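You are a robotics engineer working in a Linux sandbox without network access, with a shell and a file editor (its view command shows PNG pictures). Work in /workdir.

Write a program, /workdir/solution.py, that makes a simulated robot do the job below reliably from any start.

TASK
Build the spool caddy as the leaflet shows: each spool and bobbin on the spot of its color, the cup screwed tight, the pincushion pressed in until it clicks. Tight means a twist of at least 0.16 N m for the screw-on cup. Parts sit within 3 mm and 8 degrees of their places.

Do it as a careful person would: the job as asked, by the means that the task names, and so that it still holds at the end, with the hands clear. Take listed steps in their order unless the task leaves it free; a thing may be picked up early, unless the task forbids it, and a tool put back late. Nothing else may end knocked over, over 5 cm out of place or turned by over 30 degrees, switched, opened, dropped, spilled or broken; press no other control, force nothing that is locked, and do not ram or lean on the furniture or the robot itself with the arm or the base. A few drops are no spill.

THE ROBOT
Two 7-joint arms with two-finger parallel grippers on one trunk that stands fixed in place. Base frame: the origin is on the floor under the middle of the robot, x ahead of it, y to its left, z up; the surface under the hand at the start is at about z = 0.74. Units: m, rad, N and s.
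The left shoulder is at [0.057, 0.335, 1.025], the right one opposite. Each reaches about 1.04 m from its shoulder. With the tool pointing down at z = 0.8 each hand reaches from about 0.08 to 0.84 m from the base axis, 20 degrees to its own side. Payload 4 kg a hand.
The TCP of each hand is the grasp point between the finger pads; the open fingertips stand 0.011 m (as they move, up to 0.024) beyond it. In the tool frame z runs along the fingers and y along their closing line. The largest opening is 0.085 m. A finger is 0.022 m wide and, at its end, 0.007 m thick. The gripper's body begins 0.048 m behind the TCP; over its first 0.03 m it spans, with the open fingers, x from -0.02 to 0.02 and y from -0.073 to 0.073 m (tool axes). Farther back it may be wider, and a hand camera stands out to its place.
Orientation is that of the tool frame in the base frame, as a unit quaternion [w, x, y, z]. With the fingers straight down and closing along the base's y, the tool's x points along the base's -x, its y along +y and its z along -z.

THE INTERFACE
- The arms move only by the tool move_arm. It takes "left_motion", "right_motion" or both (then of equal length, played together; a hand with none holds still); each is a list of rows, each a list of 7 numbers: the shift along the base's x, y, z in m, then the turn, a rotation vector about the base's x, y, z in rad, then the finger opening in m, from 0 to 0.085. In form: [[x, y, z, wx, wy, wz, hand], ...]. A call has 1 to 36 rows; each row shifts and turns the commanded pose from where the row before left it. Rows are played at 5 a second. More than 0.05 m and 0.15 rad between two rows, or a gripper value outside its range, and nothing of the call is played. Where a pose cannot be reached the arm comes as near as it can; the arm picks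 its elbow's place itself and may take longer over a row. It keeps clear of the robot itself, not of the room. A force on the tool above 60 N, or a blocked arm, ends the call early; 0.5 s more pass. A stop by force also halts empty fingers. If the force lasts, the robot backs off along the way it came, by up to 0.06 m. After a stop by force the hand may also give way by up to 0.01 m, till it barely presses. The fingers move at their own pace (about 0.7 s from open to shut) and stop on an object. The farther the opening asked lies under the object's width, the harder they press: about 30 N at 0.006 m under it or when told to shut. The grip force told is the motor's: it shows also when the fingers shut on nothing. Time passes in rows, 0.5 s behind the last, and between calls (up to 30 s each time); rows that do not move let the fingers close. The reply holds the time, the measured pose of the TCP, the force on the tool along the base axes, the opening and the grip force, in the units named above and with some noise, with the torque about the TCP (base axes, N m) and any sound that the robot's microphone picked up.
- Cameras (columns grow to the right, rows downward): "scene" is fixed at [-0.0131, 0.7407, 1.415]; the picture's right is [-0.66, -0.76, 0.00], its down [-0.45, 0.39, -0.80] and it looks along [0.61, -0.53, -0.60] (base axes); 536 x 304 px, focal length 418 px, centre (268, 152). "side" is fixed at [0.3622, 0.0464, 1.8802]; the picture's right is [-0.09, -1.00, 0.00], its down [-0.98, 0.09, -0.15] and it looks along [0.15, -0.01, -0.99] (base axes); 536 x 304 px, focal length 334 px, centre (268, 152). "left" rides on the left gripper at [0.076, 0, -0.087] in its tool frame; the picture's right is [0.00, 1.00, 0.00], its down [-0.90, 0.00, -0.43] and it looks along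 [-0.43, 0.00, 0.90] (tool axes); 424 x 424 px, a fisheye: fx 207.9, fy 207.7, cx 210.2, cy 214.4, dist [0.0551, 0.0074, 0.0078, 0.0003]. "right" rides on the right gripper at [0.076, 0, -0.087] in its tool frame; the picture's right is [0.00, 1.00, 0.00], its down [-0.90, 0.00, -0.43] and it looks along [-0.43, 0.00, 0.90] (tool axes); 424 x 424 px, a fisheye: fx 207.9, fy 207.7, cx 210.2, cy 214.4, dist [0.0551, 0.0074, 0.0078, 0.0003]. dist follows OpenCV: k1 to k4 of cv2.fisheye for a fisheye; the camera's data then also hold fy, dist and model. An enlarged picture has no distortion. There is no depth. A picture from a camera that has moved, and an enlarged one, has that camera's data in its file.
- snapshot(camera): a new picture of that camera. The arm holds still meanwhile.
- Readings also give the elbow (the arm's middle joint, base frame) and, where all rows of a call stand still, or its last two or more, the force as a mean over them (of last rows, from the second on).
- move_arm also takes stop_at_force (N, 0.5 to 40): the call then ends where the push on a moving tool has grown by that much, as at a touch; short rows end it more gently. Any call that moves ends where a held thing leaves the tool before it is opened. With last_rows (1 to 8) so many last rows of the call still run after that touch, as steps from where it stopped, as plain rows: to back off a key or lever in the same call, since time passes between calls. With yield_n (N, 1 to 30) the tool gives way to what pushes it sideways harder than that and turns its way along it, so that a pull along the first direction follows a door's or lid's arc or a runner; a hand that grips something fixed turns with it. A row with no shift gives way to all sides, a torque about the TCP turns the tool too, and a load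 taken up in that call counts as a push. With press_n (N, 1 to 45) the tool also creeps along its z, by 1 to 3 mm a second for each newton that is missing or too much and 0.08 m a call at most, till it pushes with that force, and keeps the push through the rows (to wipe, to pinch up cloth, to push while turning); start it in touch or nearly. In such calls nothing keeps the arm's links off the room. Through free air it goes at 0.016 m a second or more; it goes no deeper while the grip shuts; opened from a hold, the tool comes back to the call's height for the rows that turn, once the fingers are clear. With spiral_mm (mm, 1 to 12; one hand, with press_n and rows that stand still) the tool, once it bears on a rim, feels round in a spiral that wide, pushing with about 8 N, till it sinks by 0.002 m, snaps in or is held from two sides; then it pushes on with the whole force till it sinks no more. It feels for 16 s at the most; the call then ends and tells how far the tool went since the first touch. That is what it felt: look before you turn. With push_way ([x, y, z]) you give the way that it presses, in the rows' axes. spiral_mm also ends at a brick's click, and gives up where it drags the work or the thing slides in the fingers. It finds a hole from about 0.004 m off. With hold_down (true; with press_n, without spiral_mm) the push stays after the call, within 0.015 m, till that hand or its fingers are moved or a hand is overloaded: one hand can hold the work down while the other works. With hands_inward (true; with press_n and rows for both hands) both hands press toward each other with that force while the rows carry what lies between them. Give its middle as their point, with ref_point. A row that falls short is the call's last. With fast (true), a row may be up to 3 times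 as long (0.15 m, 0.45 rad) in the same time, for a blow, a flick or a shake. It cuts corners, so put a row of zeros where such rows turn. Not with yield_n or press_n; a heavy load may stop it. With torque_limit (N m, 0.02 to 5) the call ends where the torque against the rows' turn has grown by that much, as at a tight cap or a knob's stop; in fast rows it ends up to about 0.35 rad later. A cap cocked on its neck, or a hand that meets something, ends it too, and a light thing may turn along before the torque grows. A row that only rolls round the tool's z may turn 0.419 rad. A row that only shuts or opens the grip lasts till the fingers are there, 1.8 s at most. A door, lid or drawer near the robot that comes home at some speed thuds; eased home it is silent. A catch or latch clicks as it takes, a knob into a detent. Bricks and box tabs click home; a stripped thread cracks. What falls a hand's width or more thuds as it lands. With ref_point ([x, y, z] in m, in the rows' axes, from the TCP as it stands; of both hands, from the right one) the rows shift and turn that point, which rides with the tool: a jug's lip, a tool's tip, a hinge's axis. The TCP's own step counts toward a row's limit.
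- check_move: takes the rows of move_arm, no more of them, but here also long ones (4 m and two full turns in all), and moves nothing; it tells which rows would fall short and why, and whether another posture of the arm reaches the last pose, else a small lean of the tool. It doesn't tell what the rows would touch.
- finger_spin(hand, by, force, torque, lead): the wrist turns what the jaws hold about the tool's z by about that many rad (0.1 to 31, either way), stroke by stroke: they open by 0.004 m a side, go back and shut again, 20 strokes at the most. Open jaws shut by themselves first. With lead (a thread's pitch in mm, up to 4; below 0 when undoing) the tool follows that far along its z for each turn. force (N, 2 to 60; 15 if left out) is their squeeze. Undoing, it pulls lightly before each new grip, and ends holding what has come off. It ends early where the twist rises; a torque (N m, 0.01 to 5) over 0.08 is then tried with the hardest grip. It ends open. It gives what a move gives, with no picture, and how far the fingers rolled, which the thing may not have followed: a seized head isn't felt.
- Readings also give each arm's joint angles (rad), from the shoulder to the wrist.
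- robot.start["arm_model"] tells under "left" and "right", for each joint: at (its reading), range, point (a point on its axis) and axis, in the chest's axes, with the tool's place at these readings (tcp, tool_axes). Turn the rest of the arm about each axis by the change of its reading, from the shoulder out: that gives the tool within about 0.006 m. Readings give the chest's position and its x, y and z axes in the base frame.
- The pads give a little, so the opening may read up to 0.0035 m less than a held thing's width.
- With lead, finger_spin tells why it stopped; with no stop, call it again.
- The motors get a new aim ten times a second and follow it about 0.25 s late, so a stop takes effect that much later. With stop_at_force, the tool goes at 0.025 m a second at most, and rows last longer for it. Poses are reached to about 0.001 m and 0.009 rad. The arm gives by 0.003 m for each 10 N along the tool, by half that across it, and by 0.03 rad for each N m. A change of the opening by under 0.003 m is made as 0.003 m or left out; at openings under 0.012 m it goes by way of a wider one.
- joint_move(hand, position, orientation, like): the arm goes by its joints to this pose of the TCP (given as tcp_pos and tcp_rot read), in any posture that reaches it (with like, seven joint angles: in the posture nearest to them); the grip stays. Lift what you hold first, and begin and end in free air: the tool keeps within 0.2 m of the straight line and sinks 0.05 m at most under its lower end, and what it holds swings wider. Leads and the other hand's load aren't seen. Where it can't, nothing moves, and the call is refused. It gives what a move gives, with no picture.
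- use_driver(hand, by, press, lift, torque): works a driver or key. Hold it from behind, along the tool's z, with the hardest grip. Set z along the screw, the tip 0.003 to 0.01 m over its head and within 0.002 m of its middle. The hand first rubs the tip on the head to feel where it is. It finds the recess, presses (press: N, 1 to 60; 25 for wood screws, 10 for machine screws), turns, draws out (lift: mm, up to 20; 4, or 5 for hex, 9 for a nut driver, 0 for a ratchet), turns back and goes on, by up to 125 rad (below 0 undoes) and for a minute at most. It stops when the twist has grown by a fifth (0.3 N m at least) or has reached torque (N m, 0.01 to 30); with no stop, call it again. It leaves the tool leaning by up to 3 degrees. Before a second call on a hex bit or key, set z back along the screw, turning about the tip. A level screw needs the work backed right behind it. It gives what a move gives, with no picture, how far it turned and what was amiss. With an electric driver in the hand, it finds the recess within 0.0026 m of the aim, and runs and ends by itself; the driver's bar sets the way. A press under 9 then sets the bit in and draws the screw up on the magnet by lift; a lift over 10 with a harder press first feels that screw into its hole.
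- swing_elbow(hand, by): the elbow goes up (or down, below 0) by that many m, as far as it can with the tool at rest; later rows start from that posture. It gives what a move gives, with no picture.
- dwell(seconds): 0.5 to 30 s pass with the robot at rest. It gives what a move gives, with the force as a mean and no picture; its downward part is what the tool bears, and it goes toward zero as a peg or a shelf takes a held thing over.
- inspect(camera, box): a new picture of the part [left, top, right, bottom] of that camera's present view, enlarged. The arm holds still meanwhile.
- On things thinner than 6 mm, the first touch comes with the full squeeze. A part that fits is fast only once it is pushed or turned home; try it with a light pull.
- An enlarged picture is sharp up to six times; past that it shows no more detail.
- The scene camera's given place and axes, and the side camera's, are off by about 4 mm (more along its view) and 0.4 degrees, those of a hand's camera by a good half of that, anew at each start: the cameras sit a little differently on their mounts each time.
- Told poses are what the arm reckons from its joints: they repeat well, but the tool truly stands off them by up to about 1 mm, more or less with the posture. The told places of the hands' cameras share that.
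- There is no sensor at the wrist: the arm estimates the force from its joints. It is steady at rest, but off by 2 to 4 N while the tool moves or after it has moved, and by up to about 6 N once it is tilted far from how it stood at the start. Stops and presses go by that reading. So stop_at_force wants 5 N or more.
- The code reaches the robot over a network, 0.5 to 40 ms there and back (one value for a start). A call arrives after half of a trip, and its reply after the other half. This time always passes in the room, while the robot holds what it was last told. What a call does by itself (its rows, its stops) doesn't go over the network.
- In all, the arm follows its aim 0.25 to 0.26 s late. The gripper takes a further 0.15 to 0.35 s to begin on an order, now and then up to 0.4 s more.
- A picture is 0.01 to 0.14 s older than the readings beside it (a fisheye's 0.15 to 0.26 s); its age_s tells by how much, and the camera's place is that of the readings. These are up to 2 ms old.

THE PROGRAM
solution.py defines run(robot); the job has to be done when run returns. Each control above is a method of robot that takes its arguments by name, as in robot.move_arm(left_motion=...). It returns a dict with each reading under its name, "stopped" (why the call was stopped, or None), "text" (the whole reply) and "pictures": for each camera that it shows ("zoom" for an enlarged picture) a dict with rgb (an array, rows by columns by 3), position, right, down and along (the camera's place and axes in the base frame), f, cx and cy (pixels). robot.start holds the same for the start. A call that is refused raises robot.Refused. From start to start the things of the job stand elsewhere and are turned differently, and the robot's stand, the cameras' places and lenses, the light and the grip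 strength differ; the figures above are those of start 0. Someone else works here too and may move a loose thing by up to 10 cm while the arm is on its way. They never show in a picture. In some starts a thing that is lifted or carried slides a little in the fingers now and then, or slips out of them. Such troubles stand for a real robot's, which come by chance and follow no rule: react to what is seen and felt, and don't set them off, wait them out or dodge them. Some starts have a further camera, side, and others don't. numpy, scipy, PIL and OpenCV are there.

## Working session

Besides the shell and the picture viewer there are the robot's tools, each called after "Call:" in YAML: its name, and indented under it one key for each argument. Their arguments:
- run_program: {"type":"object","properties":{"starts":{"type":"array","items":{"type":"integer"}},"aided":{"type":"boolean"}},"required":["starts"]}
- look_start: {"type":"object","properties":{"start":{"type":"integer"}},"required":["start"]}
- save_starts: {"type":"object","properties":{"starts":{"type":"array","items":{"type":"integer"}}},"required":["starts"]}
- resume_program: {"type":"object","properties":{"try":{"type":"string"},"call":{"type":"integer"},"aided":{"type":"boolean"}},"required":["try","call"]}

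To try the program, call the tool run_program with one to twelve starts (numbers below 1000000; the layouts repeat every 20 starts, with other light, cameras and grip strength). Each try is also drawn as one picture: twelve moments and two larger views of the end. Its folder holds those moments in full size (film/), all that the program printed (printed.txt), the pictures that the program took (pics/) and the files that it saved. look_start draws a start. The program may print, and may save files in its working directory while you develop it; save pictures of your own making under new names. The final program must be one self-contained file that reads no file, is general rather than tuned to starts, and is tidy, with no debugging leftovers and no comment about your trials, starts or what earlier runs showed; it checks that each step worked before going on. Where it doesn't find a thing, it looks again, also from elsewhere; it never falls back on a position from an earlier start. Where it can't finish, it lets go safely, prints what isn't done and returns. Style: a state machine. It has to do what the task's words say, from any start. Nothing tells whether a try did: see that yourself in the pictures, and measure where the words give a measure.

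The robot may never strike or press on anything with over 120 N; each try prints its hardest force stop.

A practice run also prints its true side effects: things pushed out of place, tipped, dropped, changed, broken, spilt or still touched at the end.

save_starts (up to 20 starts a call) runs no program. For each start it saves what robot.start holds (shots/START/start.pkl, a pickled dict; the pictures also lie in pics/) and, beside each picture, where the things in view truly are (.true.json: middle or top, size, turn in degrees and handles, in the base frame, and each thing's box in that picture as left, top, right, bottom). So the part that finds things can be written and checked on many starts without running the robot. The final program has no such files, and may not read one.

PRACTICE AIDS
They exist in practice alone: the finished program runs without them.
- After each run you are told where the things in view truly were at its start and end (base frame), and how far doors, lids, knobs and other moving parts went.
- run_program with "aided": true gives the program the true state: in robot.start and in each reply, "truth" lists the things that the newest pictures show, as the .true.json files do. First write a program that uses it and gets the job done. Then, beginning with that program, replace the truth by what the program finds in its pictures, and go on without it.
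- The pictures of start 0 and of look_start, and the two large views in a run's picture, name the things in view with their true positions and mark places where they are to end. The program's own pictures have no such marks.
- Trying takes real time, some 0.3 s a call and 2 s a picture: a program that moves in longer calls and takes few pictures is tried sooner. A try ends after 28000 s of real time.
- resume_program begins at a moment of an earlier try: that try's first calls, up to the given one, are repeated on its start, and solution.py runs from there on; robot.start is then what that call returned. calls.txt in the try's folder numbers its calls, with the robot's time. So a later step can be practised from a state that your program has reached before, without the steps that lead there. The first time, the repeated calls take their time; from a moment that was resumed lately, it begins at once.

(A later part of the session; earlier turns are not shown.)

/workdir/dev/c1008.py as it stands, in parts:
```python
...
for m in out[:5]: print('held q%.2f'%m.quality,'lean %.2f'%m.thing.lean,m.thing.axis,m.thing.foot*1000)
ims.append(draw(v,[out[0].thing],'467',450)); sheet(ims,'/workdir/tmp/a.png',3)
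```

Call:
run_program:
  starts: [1010,1011,1012,1013,1014,1015,1016,1017,1018,1019]

```text
start 1010: the program ran to its end; ended at 1177 s after 650 calls; force stops 0; side effects: none; picture: runs/035_start1010/film.png
truly, at the start (base frame, m): caddy base middle [0.725, 0.009, 0.815], turned -175.0 degrees; spool pin middle [0.584, 0.263, 0.778], turned -107.0 degrees; quilting spool middle [0.589, 0.364, 0.762], turned 152.0 degrees; plastic bobbin middle [0.479, -0.153, 0.746], turned -84.0 degrees; spool pin middle [0.574, 0.229, 0.778], turned -107.0 degrees; quilting spool middle [0.687, 0.369, 0.762], turned 106.0 degrees; plastic bobbin middle [0.678, -0.375, 0.746], turned -11.0 degrees; spool pin middle [0.563, 0.194, 0.778], turned -107.0 degrees; quilting spool middle [0.67, 0.297, 0.762], turned -110.0 degrees; plastic bobbin middle [0.921, -0.328, 0.746], turned -95.0 degrees; spool pin middle [0.553, 0.16, 0.778], turned -107.0 degrees; quilting spool middle [0.727, 0.203, 0.762], turned 1.0 degrees; plastic bobbin middle [0.507, -0.333, 0.746], turned 10.0 degrees; spool pin middle [0.543, 0.125, 0.778], turned -107.0 degrees; quilting spool middle [0.552, 0.047, 0.762], turned 114.0 degrees; plastic bobbin middle [0.777, -0.376, 0.746], turned -17.0 degrees
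truly, at the end (base frame, m): caddy base middle [0.725, 0.01, 0.815], turned 180.0 degrees; spool pin middle [0.79, 0.031, 0.78], turned -153.0 degrees; quilting spool middle [0.725, 0.08, 0.784], turned 69.0 degrees; plastic bobbin middle [0.705, 0.039, 0.859], turned -176.0 degrees; spool pin middle [0.765, -0.046, 0.78], turned -139.0 degrees; quilting spool middle [0.659, 0.032, 0.784], turned 122.0 degrees; plastic bobbin middle [0.692, 0.0, 0.859], turned -58.0 degrees; spool pin middle [0.684, -0.045, 0.78], turned -100.0 degrees; quilting spool middle [0.684, -0.046, 0.784], turned -44.0 degrees; plastic bobbin middle [0.724, -0.024, 0.859], turned -48.0 degrees; quilting spool middle [0.764, -0.046, 0.784], turned 25.0 degrees; plastic bobbin middle [0.758, -0.001, 0.859], turned 125.0 degrees; quilting spool middle [0.79, 0.032, 0.784], turned 40.0 degrees; plastic bobbin middle [0.746, 0.038, 0.859], turned -12.0 degrees; turned column middle [0.725, 0.01, 0.804], turned -61.0 degrees; bobbin deck middle [0.725, 0.01, 0.862], turned 179.0 degrees
insert (pin): the right arm stopped in row 4 (right hand): the held thing left the tool
aim (pin): the left arm stopped in row 16 (left hand): the held thing left the tool
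aim (red spool): the left arm stopped in row 17 (left hand): the held thing left the tool
grip (red bobbin): the fingers did not close on the red bobbin
The caddy is built.

start 1011: the program ran to its end; ended at 1015 s after 528 calls; force stops 0; side effects: none; picture: runs/035_start1011/film.png
truly, at the start (base frame, m): caddy base middle [0.642, 0.104, 0.815], turned -176.0 degrees; spool pin middle [0.66, 0.386, 0.778], turned -95.0 degrees; quilting spool middle [0.5, 0.011, 0.762], turned 2.0 degrees; plastic bobbin middle [0.774, -0.185, 0.746], turned 154.0 degrees; spool pin middle [0.657, 0.35, 0.778], turned -95.0 degrees; quilting spool middle [0.48, 0.133, 0.762], turned -33.0 degrees; plastic bobbin middle [0.466, -0.043, 0.746], turned 161.0 degrees; spool pin middle [0.654, 0.314, 0.778], turned -95.0 degrees; quilting spool middle [0.579, 0.492, 0.762], turned 65.0 degrees; plastic bobbin middle [0.527, -0.072, 0.746], turned 55.0 degrees; spool pin middle [0.651, 0.278, 0.778], turned -95.0 degrees; quilting spool middle [0.738, 0.379, 0.762], turned -108.0 degrees; plastic bobbin middle [0.472, -0.135, 0.746], turned -34.0 degrees; spool pin middle [0.648, 0.242, 0.778], turned -95.0 degrees; quilting spool middle [0.455, 0.469, 0.762], turned 106.0 degrees; plastic bobbin middle [0.568, -0.208, 0.746], turned 123.0 degrees
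truly, at the end (base frame, m): caddy base middle [0.643, 0.105, 0.815], turned -177.0 degrees; spool pin middle [0.687, 0.051, 0.78], turned -71.0 degrees; quilting spool middle [0.639, 0.173, 0.784], turned 11.0 degrees; plastic bobbin middle [0.621, 0.131, 0.859], turned 56.0 degrees; spool pin middle [0.707, 0.129, 0.78], turned -37.0 degrees; quilting spool middle [0.576, 0.123, 0.784], turned -17.0 degrees; plastic bobbin middle [0.611, 0.092, 0.859], turned -124.0 degrees; quilting spool middle [0.605, 0.046, 0.784], turned 64.0 degrees; plastic bobbin middle [0.645, 0.07, 0.859], turned 55.0 degrees; spool pin middle [0.64, 0.173, 0.78], turned -49.0 degrees; quilting spool middle [0.687, 0.051, 0.784], turned -128.0 degrees; plastic bobbin middle [0.677, 0.096, 0.859], turned -74.0 degrees; spool pin middle [0.605, 0.047, 0.78], turned -90.0 degrees; quilting spool middle [0.707, 0.129, 0.784], turned -180.0 degrees; plastic bobbin middle [0.663, 0.133, 0.859], turned -117.0 degrees; turned column middle [0.643, 0.104, 0.804], turned -134.0 degrees
aim (purple bobbin): the left arm stopped in row 7 (left hand): the held thing left the tool
aim (pincushion): the left arm stopped in row 7 (left hand): the held thing left the tool
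The caddy is built.

start 1012: the program ran to its end; ended at 980 s after 548 calls; force stops 0; side effects: none; picture: runs/035_start1012/film.png
truly, at the start (base frame, m): caddy base middle [0.684, -0.046, 0.815], turned 86.0 degrees; spool pin middle [0.602, 0.275, 0.778], turned -93.0 degrees; quilting spool middle [0.672, 0.25, 0.762], turned 97.0 degrees; plastic bobbin middle [0.529, 0.024, 0.746], turned 91.0 degrees; spool pin middle [0.6, 0.239, 0.778], turned -93.0 degrees; quilting spool middle [0.709, 0.34, 0.762], turned -57.0 degrees; plastic bobbin middle [0.803, -0.42, 0.746], turned 34.0 degrees; spool pin middle [0.598, 0.203, 0.778], turned -93.0 degrees; quilting spool middle [0.483, 0.074, 0.762], turned -93.0 degrees; plastic bobbin middle [0.55, -0.172, 0.746], turned -178.0 degrees; spool pin middle [0.596, 0.167, 0.778], turned -93.0 degrees; quilting spool middle [0.463, 0.152, 0.762], turned 115.0 degrees; plastic bobbin middle [0.395, -0.294, 0.746], turned -117.0 degrees; spool pin middle [0.593, 0.131, 0.778], turned -93.0 degrees; quilting spool middle [0.676, 0.162, 0.762], turned 44.0 degrees; plastic bobbin middle [0.653, -0.349, 0.746], turned 98.0 degrees
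truly, at the end (base frame, m): caddy base middle [0.684, -0.045, 0.815], turned 83.0 degrees; spool pin middle [0.697, -0.113, 0.78], turned -158.0 degrees; quilting spool middle [0.752, -0.054, 0.784], turned 148.0 degrees; plastic bobbin middle [0.714, -0.027, 0.859], turned 172.0 degrees; spool pin middle [0.714, 0.017, 0.78], turned -29.0 degrees; quilting spool middle [0.714, 0.017, 0.784], turned -30.0 degrees; plastic bobbin middle [0.676, -0.011, 0.859], turned 110.0 degrees; spool pin middle [0.753, -0.054, 0.78], turned -28.0 degrees; quilting spool middle [0.634, 0.002, 0.784], turned -94.0 degrees; plastic bobbin middle [0.65, -0.042, 0.859], turned -72.0 degrees; spool pin middle [0.624, -0.078, 0.78], turned -22.0 degrees; quilting spool middle [0.624, -0.078, 0.784], turned 123.0 degrees; plastic bobbin middle [0.671, -0.077, 0.859], turned 140.0 degrees; spool pin middle [0.634, 0.002, 0.78], turned -94.0 degrees; quilting spool middle [0.698, -0.112, 0.784], turned 70.0 degrees; plastic bobbin middle [0.711, -0.068, 0.859], turned -175.0 degrees
aim (pin): it has left the fingers
The caddy is built.

start 1013: the program ran to its end; ended at 902 s after 489 calls; force stops 0; side effects: none; picture: runs/035_start1013/film.png
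truly, at the start (base frame, m): caddy base middle [0.475, -0.041, 0.815], turned -71.0 degrees; spool pin middle [0.528, 0.275, 0.778], turned -86.0 degrees; quilting spool middle [0.615, 0.291, 0.762], turned 133.0 degrees; plastic bobbin middle [0.557, -0.251, 0.746], turned 119.0 degrees; spool pin middle [0.53, 0.239, 0.778], turned -86.0 degrees; quilting spool middle [0.797, 0.399, 0.762], turned -157.0 degrees; plastic bobbin middle [0.637, -0.012, 0.746], turned -41.0 degrees; spool pin middle [0.533, 0.203, 0.778], turned -86.0 degrees; quilting spool middle [0.692, -0.017, 0.762], turned -95.0 degrees; plastic bobbin middle [0.855, -0.347, 0.746], turned 51.0 degrees; spool pin middle [0.535, 0.167, 0.778], turned -86.0 degrees; quilting spool middle [0.721, 0.249, 0.762], turned 30.0 degrees; plastic bobbin middle [0.401, -0.282, 0.746], turned -37.0 degrees; spool pin middle [0.537, 0.131, 0.778], turned -86.0 degrees; quilting spool middle [0.658, 0.222, 0.762], turned 95.0 degrees; plastic bobbin middle [0.611, -0.298, 0.746], turned 169.0 degrees
truly, at the end (base frame, m): caddy base middle [0.475, -0.04, 0.815], turned -71.0 degrees; quilting spool middle [0.409, -0.062, 0.784], turned 113.0 degrees; plastic bobbin middle [0.456, -0.069, 0.859], turned 162.0 degrees; quilting spool middle [0.476, -0.11, 0.784], turned -127.0 degrees; plastic bobbin middle [0.497, -0.067, 0.859], turned -51.0 degrees; quilting spool middle [0.542, -0.061, 0.784], turned 13.0 degrees; plastic bobbin middle [0.507, -0.028, 0.859], turned 63.0 degrees; quilting spool middle [0.516, 0.016, 0.784], turned 31.0 degrees; plastic bobbin middle [0.472, -0.006, 0.859], turned -51.0 degrees; quilting spool middle [0.434, 0.015, 0.784], turned 95.0 degrees; plastic bobbin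 middle [0.441, -0.031, 0.859], turned 159.0 degrees; turned column middle [0.475, -0.04, 0.804], turned -80.0 degrees; bobbin deck middle [0.475, -0.04, 0.862], turned -69.0 degrees; screw-on cup middle [0.475, -0.04, 0.892], turned 107.0 degrees; caddy pincushion middle [0.475, -0.04, 0.916], turned -131.0 degrees; pin block middle [0.533, 0.203, 0.751], turned -87.0 degrees
grip (pin): the left arm stopped in row 6 (left hand): the held thing left the tool
grip (pin): the left arm stopped in row 6 (left hand): the held thing left the tool
grip (pin): the left arm stopped in row 6 (left hand): the held thing left the tool
The caddy is built.

start 1014: the program ran to its end; ended at 884 s after 472 calls; force stops 0; side effects: none; picture: runs/035_start1014/film.png
truly, at the start (base frame, m): caddy base middle [0.655, -0.03, 0.815], turned -90.0 degrees; spool pin middle [0.605, 0.282, 0.778], turned -90.0 degrees; quilting spool middle [0.741, 0.346, 0.762], turned -83.0 degrees; plastic bobbin middle [0.511, -0.027, 0.746], turned -111.0 degrees; spool pin middle [0.605, 0.246, 0.778], turned -90.0 degrees; quilting spool middle [0.635, 0.512, 0.762], turned 117.0 degrees; plastic bobbin middle [0.711, 0.091, 0.746], turned -123.0 degrees; spool pin middle [0.605, 0.21, 0.778], turned -90.0 degrees; quilting spool middle [0.725, 0.229, 0.762], turned -152.0 degrees; plastic bobbin middle [0.637, -0.446, 0.746], turned -158.0 degrees; spool pin middle [0.605, 0.174, 0.778], turned -90.0 degrees; quilting spool middle [0.734, 0.139, 0.762], turned -88.0 degrees; plastic bobbin middle [0.817, -0.257, 0.746], turned 39.0 degrees; spool pin middle [0.605, 0.138, 0.778], turned -90.0 degrees; quilting spool middle [0.482, 0.143, 0.762], turned 116.0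 degrees; plastic bobbin middle [0.721, -0.343, 0.746], turned 144.0 degrees
truly, at the end (base frame, m): caddy base middle [0.655, -0.03, 0.815], turned -90.0 degrees; spool pin middle [0.711, -0.071, 0.78], turned 7.0 degrees; quilting spool middle [0.587, -0.031, 0.784], turned -54.0 degrees; plastic bobbin middle [0.628, -0.05, 0.859], turned -112.0 degrees; spool pin middle [0.711, 0.01, 0.78], turned -180.0 degrees; quilting spool middle [0.635, -0.096, 0.784], turned 118.0 degrees; plastic bobbin middle [0.666, -0.063, 0.859], turned -111.0 degrees; spool pin middle [0.634, -0.095, 0.78], turned -51.0 degrees; quilting spool middle [0.712, -0.071, 0.784], turned 146.0 degrees; plastic bobbin middle [0.691, -0.03, 0.859], turned 129.0 degrees; spool pin middle [0.635, 0.035, 0.78], turned -69.0 degrees; quilting spool middle [0.711, 0.009, 0.784], turned -121.0 degrees; plastic bobbin middle [0.667, 0.002, 0.859], turned 90.0 degrees; spool pin middle [0.587, -0.03, 0.78], turned -76.0 degrees; quilting spool middle [0.635, 0.035, 0.784], turned 114.0 degrees; plastic bobbin middle [0.628, -0.009, 0.859], turned 160.0 degrees
grip (red spool): the fingers did not close on the red spool
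The caddy is built.

start 1015: the program ran to its end; ended at 871 s after 484 calls; force stops 0; side effects: none; picture: runs/035_start1015/film.png
truly, at the start (base frame, m): caddy base middle [0.663, -0.121, 0.815], turned -90.0 degrees; spool pin middle [0.538, 0.154, 0.778], turned -52.0 degrees; quilting spool middle [0.477, -0.029, 0.762], turned 10.0 degrees; plastic bobbin middle [0.434, -0.403, 0.746], turned -136.0 degrees; spool pin middle [0.56, 0.126, 0.778], turned -52.0 degrees; quilting spool middle [0.894, 0.191, 0.762], turned 150.0 degrees; plastic bobbin middle [0.693, 0.05, 0.746], turned 46.0 degrees; spool pin middle [0.582, 0.097, 0.778], turned -52.0 degrees; quilting spool middle [0.467, 0.264, 0.762], turned -47.0 degrees; plastic bobbin middle [0.58, -0.278, 0.746], turned 84.0 degrees; spool pin middle [0.604, 0.069, 0.778], turned -52.0 degrees; quilting spool middle [0.732, 0.29, 0.762], turned -127.0 degrees; plastic bobbin middle [0.527, -0.099, 0.746], turned 164.0 degrees; spool pin middle [0.626, 0.04, 0.778], turned -52.0 degrees; quilting spool middle [0.639, 0.292, 0.762], turned -139.0 degrees; plastic bobbin middle [0.664, -0.512, 0.746], turned 108.0 degrees
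truly, at the end (base frame, m): caddy base middle [0.696, -0.073, 0.815], turned -107.0 degrees; spool pin middle [0.76, -0.05, 0.78], turned -60.0 degrees; quilting spool middle [0.629, -0.054, 0.784], turned -8.0 degrees; plastic bobbin middle [0.664, -0.085, 0.859], turned 130.0 degrees; spool pin middle [0.737, -0.128, 0.78], turned -47.0 degrees; quilting spool middle [0.657, -0.13, 0.784], turned -179.0 degrees; plastic bobbin middle [0.697, -0.107, 0.859], turned 51.0 degrees; quilting spool middle [0.737, -0.128, 0.784], turned -114.0 degrees; plastic bobbin middle [0.729, -0.083, 0.859], turned -21.0 degrees; spool pin middle [0.657, -0.13, 0.78], turned -40.0 degrees; quilting spool middle [0.76, -0.05, 0.784], turned -129.0 degrees; plastic bobbin middle [0.716, -0.044, 0.859], turned 94.0 degrees; quilting spool middle [0.693, -0.004, 0.784], turned -78.0 degrees; plastic bobbin middle [0.675, -0.046, 0.859], turned 80.0 degrees; turned column middle [0.696, -0.073, 0.804], turned 155.0 degrees; bobbin deck middle [0.696, -0.073, 0.862], turned -106.0 degrees
The base is no longer where it was.
The caddy is built.

start 1016: the program ran to its end; ended at 868 s after 463 calls; force stops 0; side effects: none; picture: runs/035_start1016/film.png
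truly, at the start (base frame, m): caddy base middle [0.544, -0.007, 0.815], turned 86.0 degrees; spool pin middle [0.659, 0.31, 0.778], turned -86.0 degrees; quilting spool middle [0.917, 0.333, 0.762], turned -146.0 degrees; plastic bobbin middle [0.718, -0.387, 0.746], turned 109.0 degrees; spool pin middle [0.662, 0.274, 0.778], turned -86.0 degrees; quilting spool middle [0.587, 0.157, 0.762], turned -100.0 degrees; plastic bobbin middle [0.486, -0.146, 0.746], turned 140.0 degrees; spool pin middle [0.665, 0.238, 0.778], turned -86.0 degrees; quilting spool middle [0.574, 0.33, 0.762], turned -15.0 degrees; plastic bobbin middle [0.884, -0.458, 0.746], turned -132.0 degrees; spool pin middle [0.667, 0.202, 0.778], turned -86.0 degrees; quilting spool middle [0.792, 0.374, 0.762], turned -150.0 degrees; plastic bobbin middle [0.554, -0.317, 0.746], turned -110.0 degrees; spool pin middle [0.67, 0.166, 0.778], turned -86.0 degrees; quilting spool middle [0.787, -0.02, 0.762], turned 37.0 degrees; plastic bobbin middle [0.684, -0.066, 0.746], turned 62.0 degrees
truly, at the end (base frame, m): 
aim (yellow spool): the left arm stopped in row 5 (left hand): the held thing left the tool
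The caddy is built.

start 1017: the program ran to its end; ended at 810 s after 436 calls; force stops 0; side effects: none; picture: runs/035_start1017/film.png
truly, at the start (base frame, m): caddy base middle [0.441, -0.019, 0.815], turned 30.0 degrees; spool pin middle [0.555, 0.309, 0.778], turned -91.0 degrees; quilting spool middle [0.855, 0.319, 0.762], turned 36.0 degrees; plastic bobbin middle [0.511, -0.241, 0.746], turned 80.0 degrees; spool pin middle [0.554, 0.273, 0.778], turned -91.0 degrees; quilting spool middle [0.723, 0.203, 0.762], turned -43.0 degrees; plastic bobbin middle [0.485, -0.296, 0.746], turned -165.0 degrees; spool pin middle [0.553, 0.237, 0.778], turned -91.0 degrees; quilting spool middle [0.629, 0.175, 0.762], turned -89.0 degrees; plastic bobbin middle [0.538, -0.281, 0.746], turned 7.0 degrees; spool pin middle [0.552, 0.201, 0.778], turned -91.0 degrees; quilting spool middle [0.462, 0.164, 0.762], turned -31.0 degrees; plastic bobbin middle [0.49, -0.501, 0.746], turned 0.0 degrees; spool pin middle [0.551, 0.165, 0.778], turned -91.0 degrees; quilting spool middle [0.41, 0.296, 0.762], turned -15.0 degrees; plastic bobbin middle [0.683, -0.289, 0.746], turned 35.0 degrees
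truly, at the end (base frame, m): caddy base middle [0.439, -0.018, 0.815], turned 26.0 degrees; quilting spool middle [0.47, -0.081, 0.784], turned 70.0 degrees; plastic bobbin middle [0.47, -0.034, 0.859], turned 79.0 degrees; spool pin middle [0.451, 0.049, 0.78], turned -94.0 degrees; quilting spool middle [0.508, -0.009, 0.784], turned -73.0 degrees; plastic bobbin middle [0.464, 0.006, 0.859], turned -122.0 degrees; quilting spool middle [0.451, 0.05, 0.784], turned -97.0 degrees; plastic bobbin middle [0.424, 0.013, 0.859], turned -23.0 degrees; quilting spool middle [0.379, 0.014, 0.784], turned -33.0 degrees; plastic bobbin middle [0.405, -0.024, 0.859], turned 42.0 degrees; quilting spool middle [0.39, -0.067, 0.784], turned -9.0 degrees; plastic bobbin middle [0.434, -0.053, 0.859], turned 60.0 degrees; turned column middle [0.44, -0.018, 0.804], turned -11.0 degrees; bobbin deck middle [0.439, -0.018, 0.862], turned 26.0 degrees; screw-on cup middle [0.439, -0.018, 0.892], turned -11.0 degrees; caddy pincushion middle [0.439, -0.018, 0.916], turned -30.0 degrees
The caddy is built.

start 1018: the program ran to its end; ended at 819 s after 453 calls; force stops 0; side effects: none; picture: runs/035_start1018/film.png
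truly, at the start (base frame, m): caddy base middle [0.467, -0.232, 0.815], turned -178.0 degrees; spool pin middle [0.57, 0.079, 0.778], turned -83.0 degrees; quilting spool middle [0.711, -0.011, 0.762], turned -97.0 degrees; plastic bobbin middle [0.777, -0.523, 0.746], turned -50.0 degrees; spool pin middle [0.575, 0.043, 0.778], turned -83.0 degrees; quilting spool middle [0.422, 0.076, 0.762], turned 115.0 degrees; plastic bobbin middle [0.564, -0.566, 0.746], turned 9.0 degrees; spool pin middle [0.579, 0.008, 0.778], turned -83.0 degrees; quilting spool middle [0.773, 0.26, 0.762], turned -157.0 degrees; plastic bobbin middle [0.565, -0.402, 0.746], turned -54.0 degrees; spool pin middle [0.583, -0.028, 0.778], turned -83.0 degrees; quilting spool middle [0.702, -0.14, 0.762], turned -100.0 degrees; plastic bobbin middle [0.445, -0.388, 0.746], turned 26.0 degrees; spool pin middle [0.587, -0.064, 0.778], turned -83.0 degrees; quilting spool middle [0.487, -0.018, 0.762], turned -108.0 degrees; plastic bobbin middle [0.67, -0.674, 0.746], turned 165.0 degrees
truly, at the end (base frame, m): caddy base middle [0.468, -0.232, 0.815], turned -180.0 degrees; spool pin middle [0.428, -0.288, 0.78], turned 9.0 degrees; quilting spool middle [0.468, -0.162, 0.784], turned 167.0 degrees; plastic bobbin middle [0.448, -0.203, 0.859], turned -100.0 degrees; quilting spool middle [0.402, -0.21, 0.784], turned 112.0 degrees; plastic bobbin middle [0.435, -0.242, 0.859], turned 63.0 degrees; spool pin middle [0.402, -0.211, 0.78], turned -85.0 degrees; quilting spool middle [0.428, -0.288, 0.784], turned 150.0 degrees; plastic bobbin middle [0.467, -0.266, 0.859], turned -83.0 degrees; spool pin middle [0.468, -0.163, 0.78], turned -75.0 degrees; quilting spool middle [0.509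, -0.288, 0.784], turned -120.0 degrees; plastic bobbin middle [0.501, -0.243, 0.859], turned 32.0 degrees; quilting spool middle [0.534, -0.211, 0.784], turned -106.0 degrees; plastic bobbin middle [0.489, -0.204, 0.859], turned -112.0 degrees; turned column middle [0.468, -0.232, 0.804], turned 20.0 degrees; bobbin deck middle [0.468, -0.232, 0.862], turned 179.0 degrees
The caddy is built.

start 1019: the program ran to its end; ended at 849 s after 458 calls; force stops 0; side effects: none; picture: runs/035_start1019/film.png
truly, at the start (base frame, m): caddy base middle [0.604, -0.014, 0.815], turned -70.0 degrees; spool pin middle [0.609, 0.283, 0.778], turned -94.0 degrees; quilting spool middle [0.766, 0.418, 0.762], turned -116.0 degrees; plastic bobbin middle [0.608, -0.498, 0.746], turned -28.0 degrees; spool pin middle [0.606, 0.247, 0.778], turned -94.0 degrees; quilting spool middle [0.708, 0.344, 0.762], turned 28.0 degrees; plastic bobbin middle [0.533, -0.217, 0.746], turned -67.0 degrees; spool pin middle [0.604, 0.211, 0.778], turned -94.0 degrees; quilting spool middle [0.676, 0.252, 0.762], turned 28.0 degrees; plastic bobbin middle [0.509, -0.431, 0.746], turned 77.0 degrees; spool pin middle [0.601, 0.175, 0.778], turned -94.0 degrees; quilting spool middle [0.757, 0.278, 0.762], turned -110.0 degrees; plastic bobbin middle [0.617, -0.361, 0.746], turned -71.0 degrees; spool pin middle [0.599, 0.139, 0.778], turned -94.0 degrees; quilting spool middle [0.493, 0.17, 0.762], turned 11.0 degrees; plastic bobbin middle [0.529, -0.286, 0.746], turned -2.0 degrees
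truly, at the end (base frame, m): caddy base middle [0.604, -0.014, 0.815], turned -70.0 degrees; quilting spool middle [0.538, -0.037, 0.784], turned -76.0 degrees; plastic bobbin middle [0.584, -0.042, 0.859], turned 37.0 degrees; spool pin middle [0.606, -0.082, 0.78], turned -22.0 degrees; quilting spool middle [0.606, -0.082, 0.784], turned 49.0 degrees; plastic bobbin middle [0.624, -0.041, 0.859], turned -72.0 degrees; quilting spool middle [0.671, -0.033, 0.784], turned 77.0 degrees; plastic bobbin middle [0.637, -0.003, 0.859], turned 7.0 degrees; quilting spool middle [0.642, 0.044, 0.784], turned -99.0 degrees; plastic bobbin middle [0.604, 0.022, 0.859], turned -156.0 degrees; spool pin middle [0.539, -0.037, 0.78], turned -58.0 degrees; quilting spool middle [0.56, 0.04, 0.784], turned 31.0 degrees; plastic bobbin middle [0.572, -0.003, 0.859], turned -8.0 degrees; turned column middle [0.604, -0.013, 0.804], turned 37.0 degrees; bobbin deck middle [0.604, -0.014, 0.862], turned -73.0 degrees; screw-on cup middle [0.604, -0.014, 0.892], turned 14.0 degrees
The caddy is built.
```

```bash
cd /workdir && ls runs/035_start1016/film; python3 - <<'E'
import cv2,numpy as np,glob
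ims=[]
for s in range(1010,1020):
    im=cv2.imread(f'runs/035_start{s}/film.png'); 
    z=sorted(glob.glob(f'runs/035_start{s}/pics/*_zoom.png'))[-1]; w=sorted(glob.glob(f'runs/035_start{s}/pics/*_[lr]*.png'))[-1]
    f=sorted(glob.glob(f'runs/035_start{s}/film/*'))
    print(s,f[-3:],cv2.imread(f[-1]).shape)
E
```

```text
00_0s.png
01_25s.png
02_82s.png
03_107s.png
04_154s.png
05_195s.png
06_276s.png
07_350s.png
08_490s.png
09_616s.png
10_808s.png
11_868s.png
1010 ['runs/035_start1010/film/09_887s.png', 'runs/035_start1010/film/10_1041s.png', 'runs/035_start1010/film/11_1177s.png'] (400, 640, 3)
1011 ['runs/035_start1011/film/09_738s.png', 'runs/035_start1011/film/10_877s.png', 'runs/035_start1011/film/11_1015s.png'] (400, 640, 3)
1012 ['runs/035_start1012/film/09_740s.png', 'runs/035_start1012/film/10_872s.png', 'runs/035_start1012/film/11_980s.png'] (400, 640, 3)
1013 ['runs/035_start1013/film/09_628s.png', 'runs/035_start1013/film/10_827s.png', 'runs/035_start1013/film/11_902s.png'] (400, 640, 3)
1014 ['runs/035_start1014/film/09_707s.png', 'runs/035_start1014/film/10_794s.png', 'runs/035_start1014/film/11_884s.png'] (400, 640, 3)
1015 ['runs/035_start1015/film/09_641s.png', 'runs/035_start1015/film/10_755s.png', 'runs/035_start1015/film/11_871s.png'] (400, 640, 3)
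1016 ['runs/035_start1016/film/09_616s.png', 'runs/035_start1016/film/10_808s.png', 'runs/035_start1016/film/11_868s.png'] (400, 640, 3)
1017 ['runs/035_start1017/film/09_540s.png', 'runs/035_start1017/film/10_758s.png', 'runs/035_start1017/film/11_810s.png'] (400, 640, 3)
1018 ['runs/035_start1018/film/09_570s.png', 'runs/035_start1018/film/10_757s.png', 'runs/035_start1018/film/11_819s.png'] (400, 640, 3)
1019 ['runs/035_start1019/film/09_606s.png', 'runs/035_start1019/film/10_792s.png', 'runs/035_start1019/film/11_849s.png'] (400, 640, 3)
```

View /workdir/runs/035_start1016/film.png

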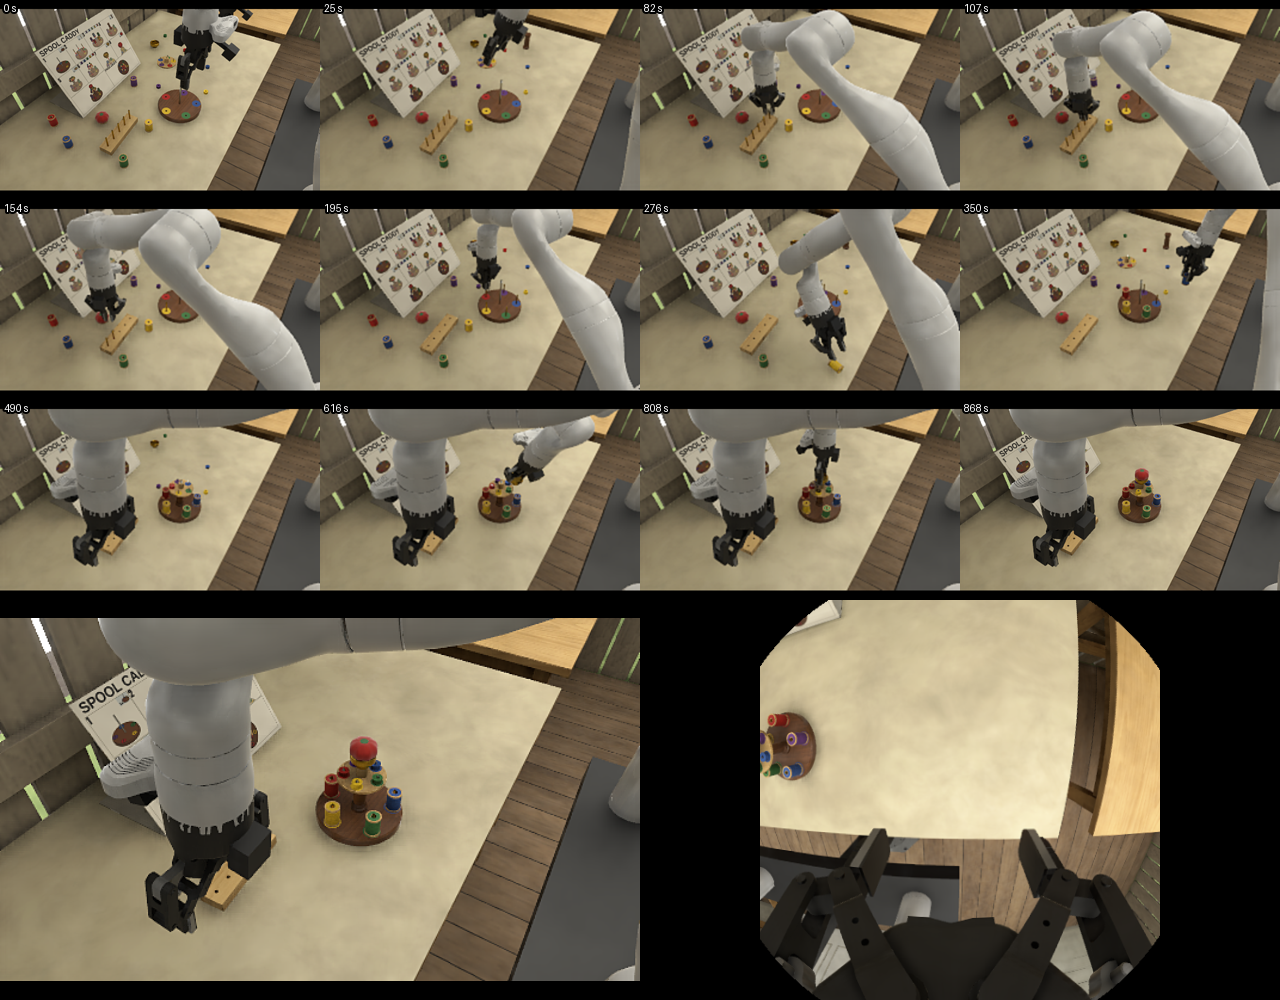

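```bash
cd /workdir && cat > dev/ends.py <<'E'
import cv2,numpy as np,glob,sys
ims=[]
for r in sorted(glob.glob('/workdir/runs/'+sys.argv[1]+'*')):
    im=cv2.imread(sorted(glob.glob(r+'/film/*'))[-1]); a=im.astype(float)
    # the red pincushion and spools mark the caddy
    hsv=cv2.cvtColor(im,cv2.COLOR_BGR2HSV); m=((hsv[...,1]>140)&(hsv[...,2]>60)&(hsv[...,0]>45)&(hsv[...,0]<130)).astype(np.float32)
    m=cv2.GaussianBlur(m,(0,0),14); m[:80]=0; m[-60:]=0; m[:,:120]=0; m[:,-120:]=0; y,x=np.unravel_index(m.argmax(),m.shape)
    c=cv2.resize(im[max(y-85,0):max(y-85,0)+150,x-75:x+75],(300,300),interpolation=cv2.INTER_CUBIC); cv2.putText(c,r[-4:],(4,16),0,0.6,(0,255,255),2)
    z=cv2.resize(cv2.imread(sorted(glob.glob(r+'/pics/*_zoom.png'))[-1]),(300,300),interpolation=cv2.INTER_AREA)
    ims.append(np.vstack([c,z[50:250]]))
while len(ims)%5: ims.append(ims[0]*0)
cv2.imwrite('/workdir/tmp/a.png',np.vstack([np.hstack(ims[i:i+5]) for i in range(0,len(ims),5)]))
E
python3 dev/ends.py 035
```

```text
Traceback (most recent call last):
  File "/workdir/dev/ends.py", line 8, in <module>
    c=cv2.resize(im[max(y-85,0):max(y-85,0)+150,x-75:x+75],(300,300),interpolation=cv2.INTER_CUBIC); cv2.putText(c,r[-4:],(4,16),0,0.6,(0,255,255),2)
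cv2.error: OpenCV(4.12.0) /io/opencv/modules/imgproc/src/resize.cpp:4208: error: (-215:Assertion failed) !ssize.empty() in function 'resize'
```

View /workdir/tmp/a.png

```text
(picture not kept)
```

```bash
cd /workdir && cat > dev/ends.py <<'E'
import cv2,numpy as np,glob,sys
ims=[]
for r in sorted(glob.glob('/workdir/runs/'+sys.argv[1]+'*')):
    im=cv2.imread(sorted(glob.glob(r+'/film/*'))[-1])
    c=cv2.resize(im[80:320,210:450],(360,360),interpolation=cv2.INTER_CUBIC); cv2.putText(c,r[-4:],(4,16),0,0.6,(0,255,255),2)
    z=cv2.resize(cv2.imread(sorted(glob.glob(r+'/pics/*_[lr]*.png'))[-1]),(720,720),interpolation=cv2.INTER_CUBIC)
    ims.append(c)
while len(ims)%4: ims.append(ims[0]*0)
cv2.imwrite('/workdir/tmp/a.png',np.vstack([np.hstack(ims[i:i+4]) for i in range(0,len(ims),4)]))
E
python3 dev/ends.py 035 && echo done
```

```text
done
```

View /workdir/tmp/a.png

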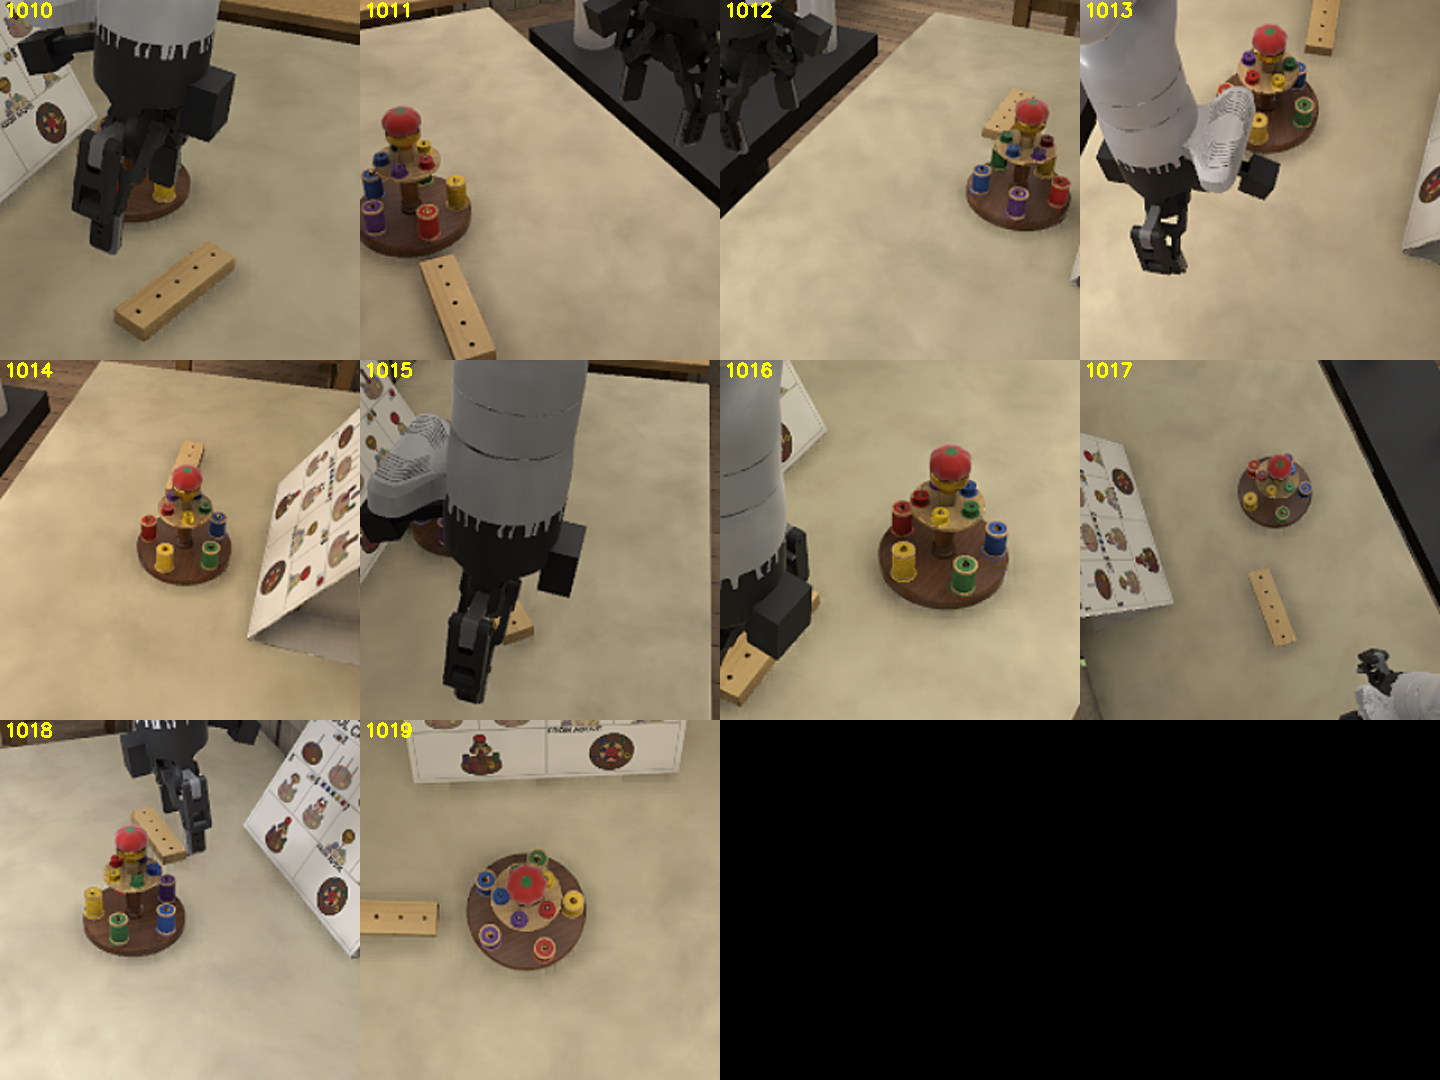

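```bash
cd /workdir && python3 - <<'E'
import cv2,numpy as np,glob
ims=[]
for s in (1010,1015):
    ims.append(cv2.resize(cv2.imread(sorted(glob.glob(f'runs/035_start{s}/pics/*_zoom.png'))[-1]),(400,400)))
    ims.append(cv2.imread(f'runs/035_start{s}/film.png')[600:1000,760:1160])
cv2.imwrite('tmp/a.png',np.hstack(ims))
E
```

```text
(no output)
```

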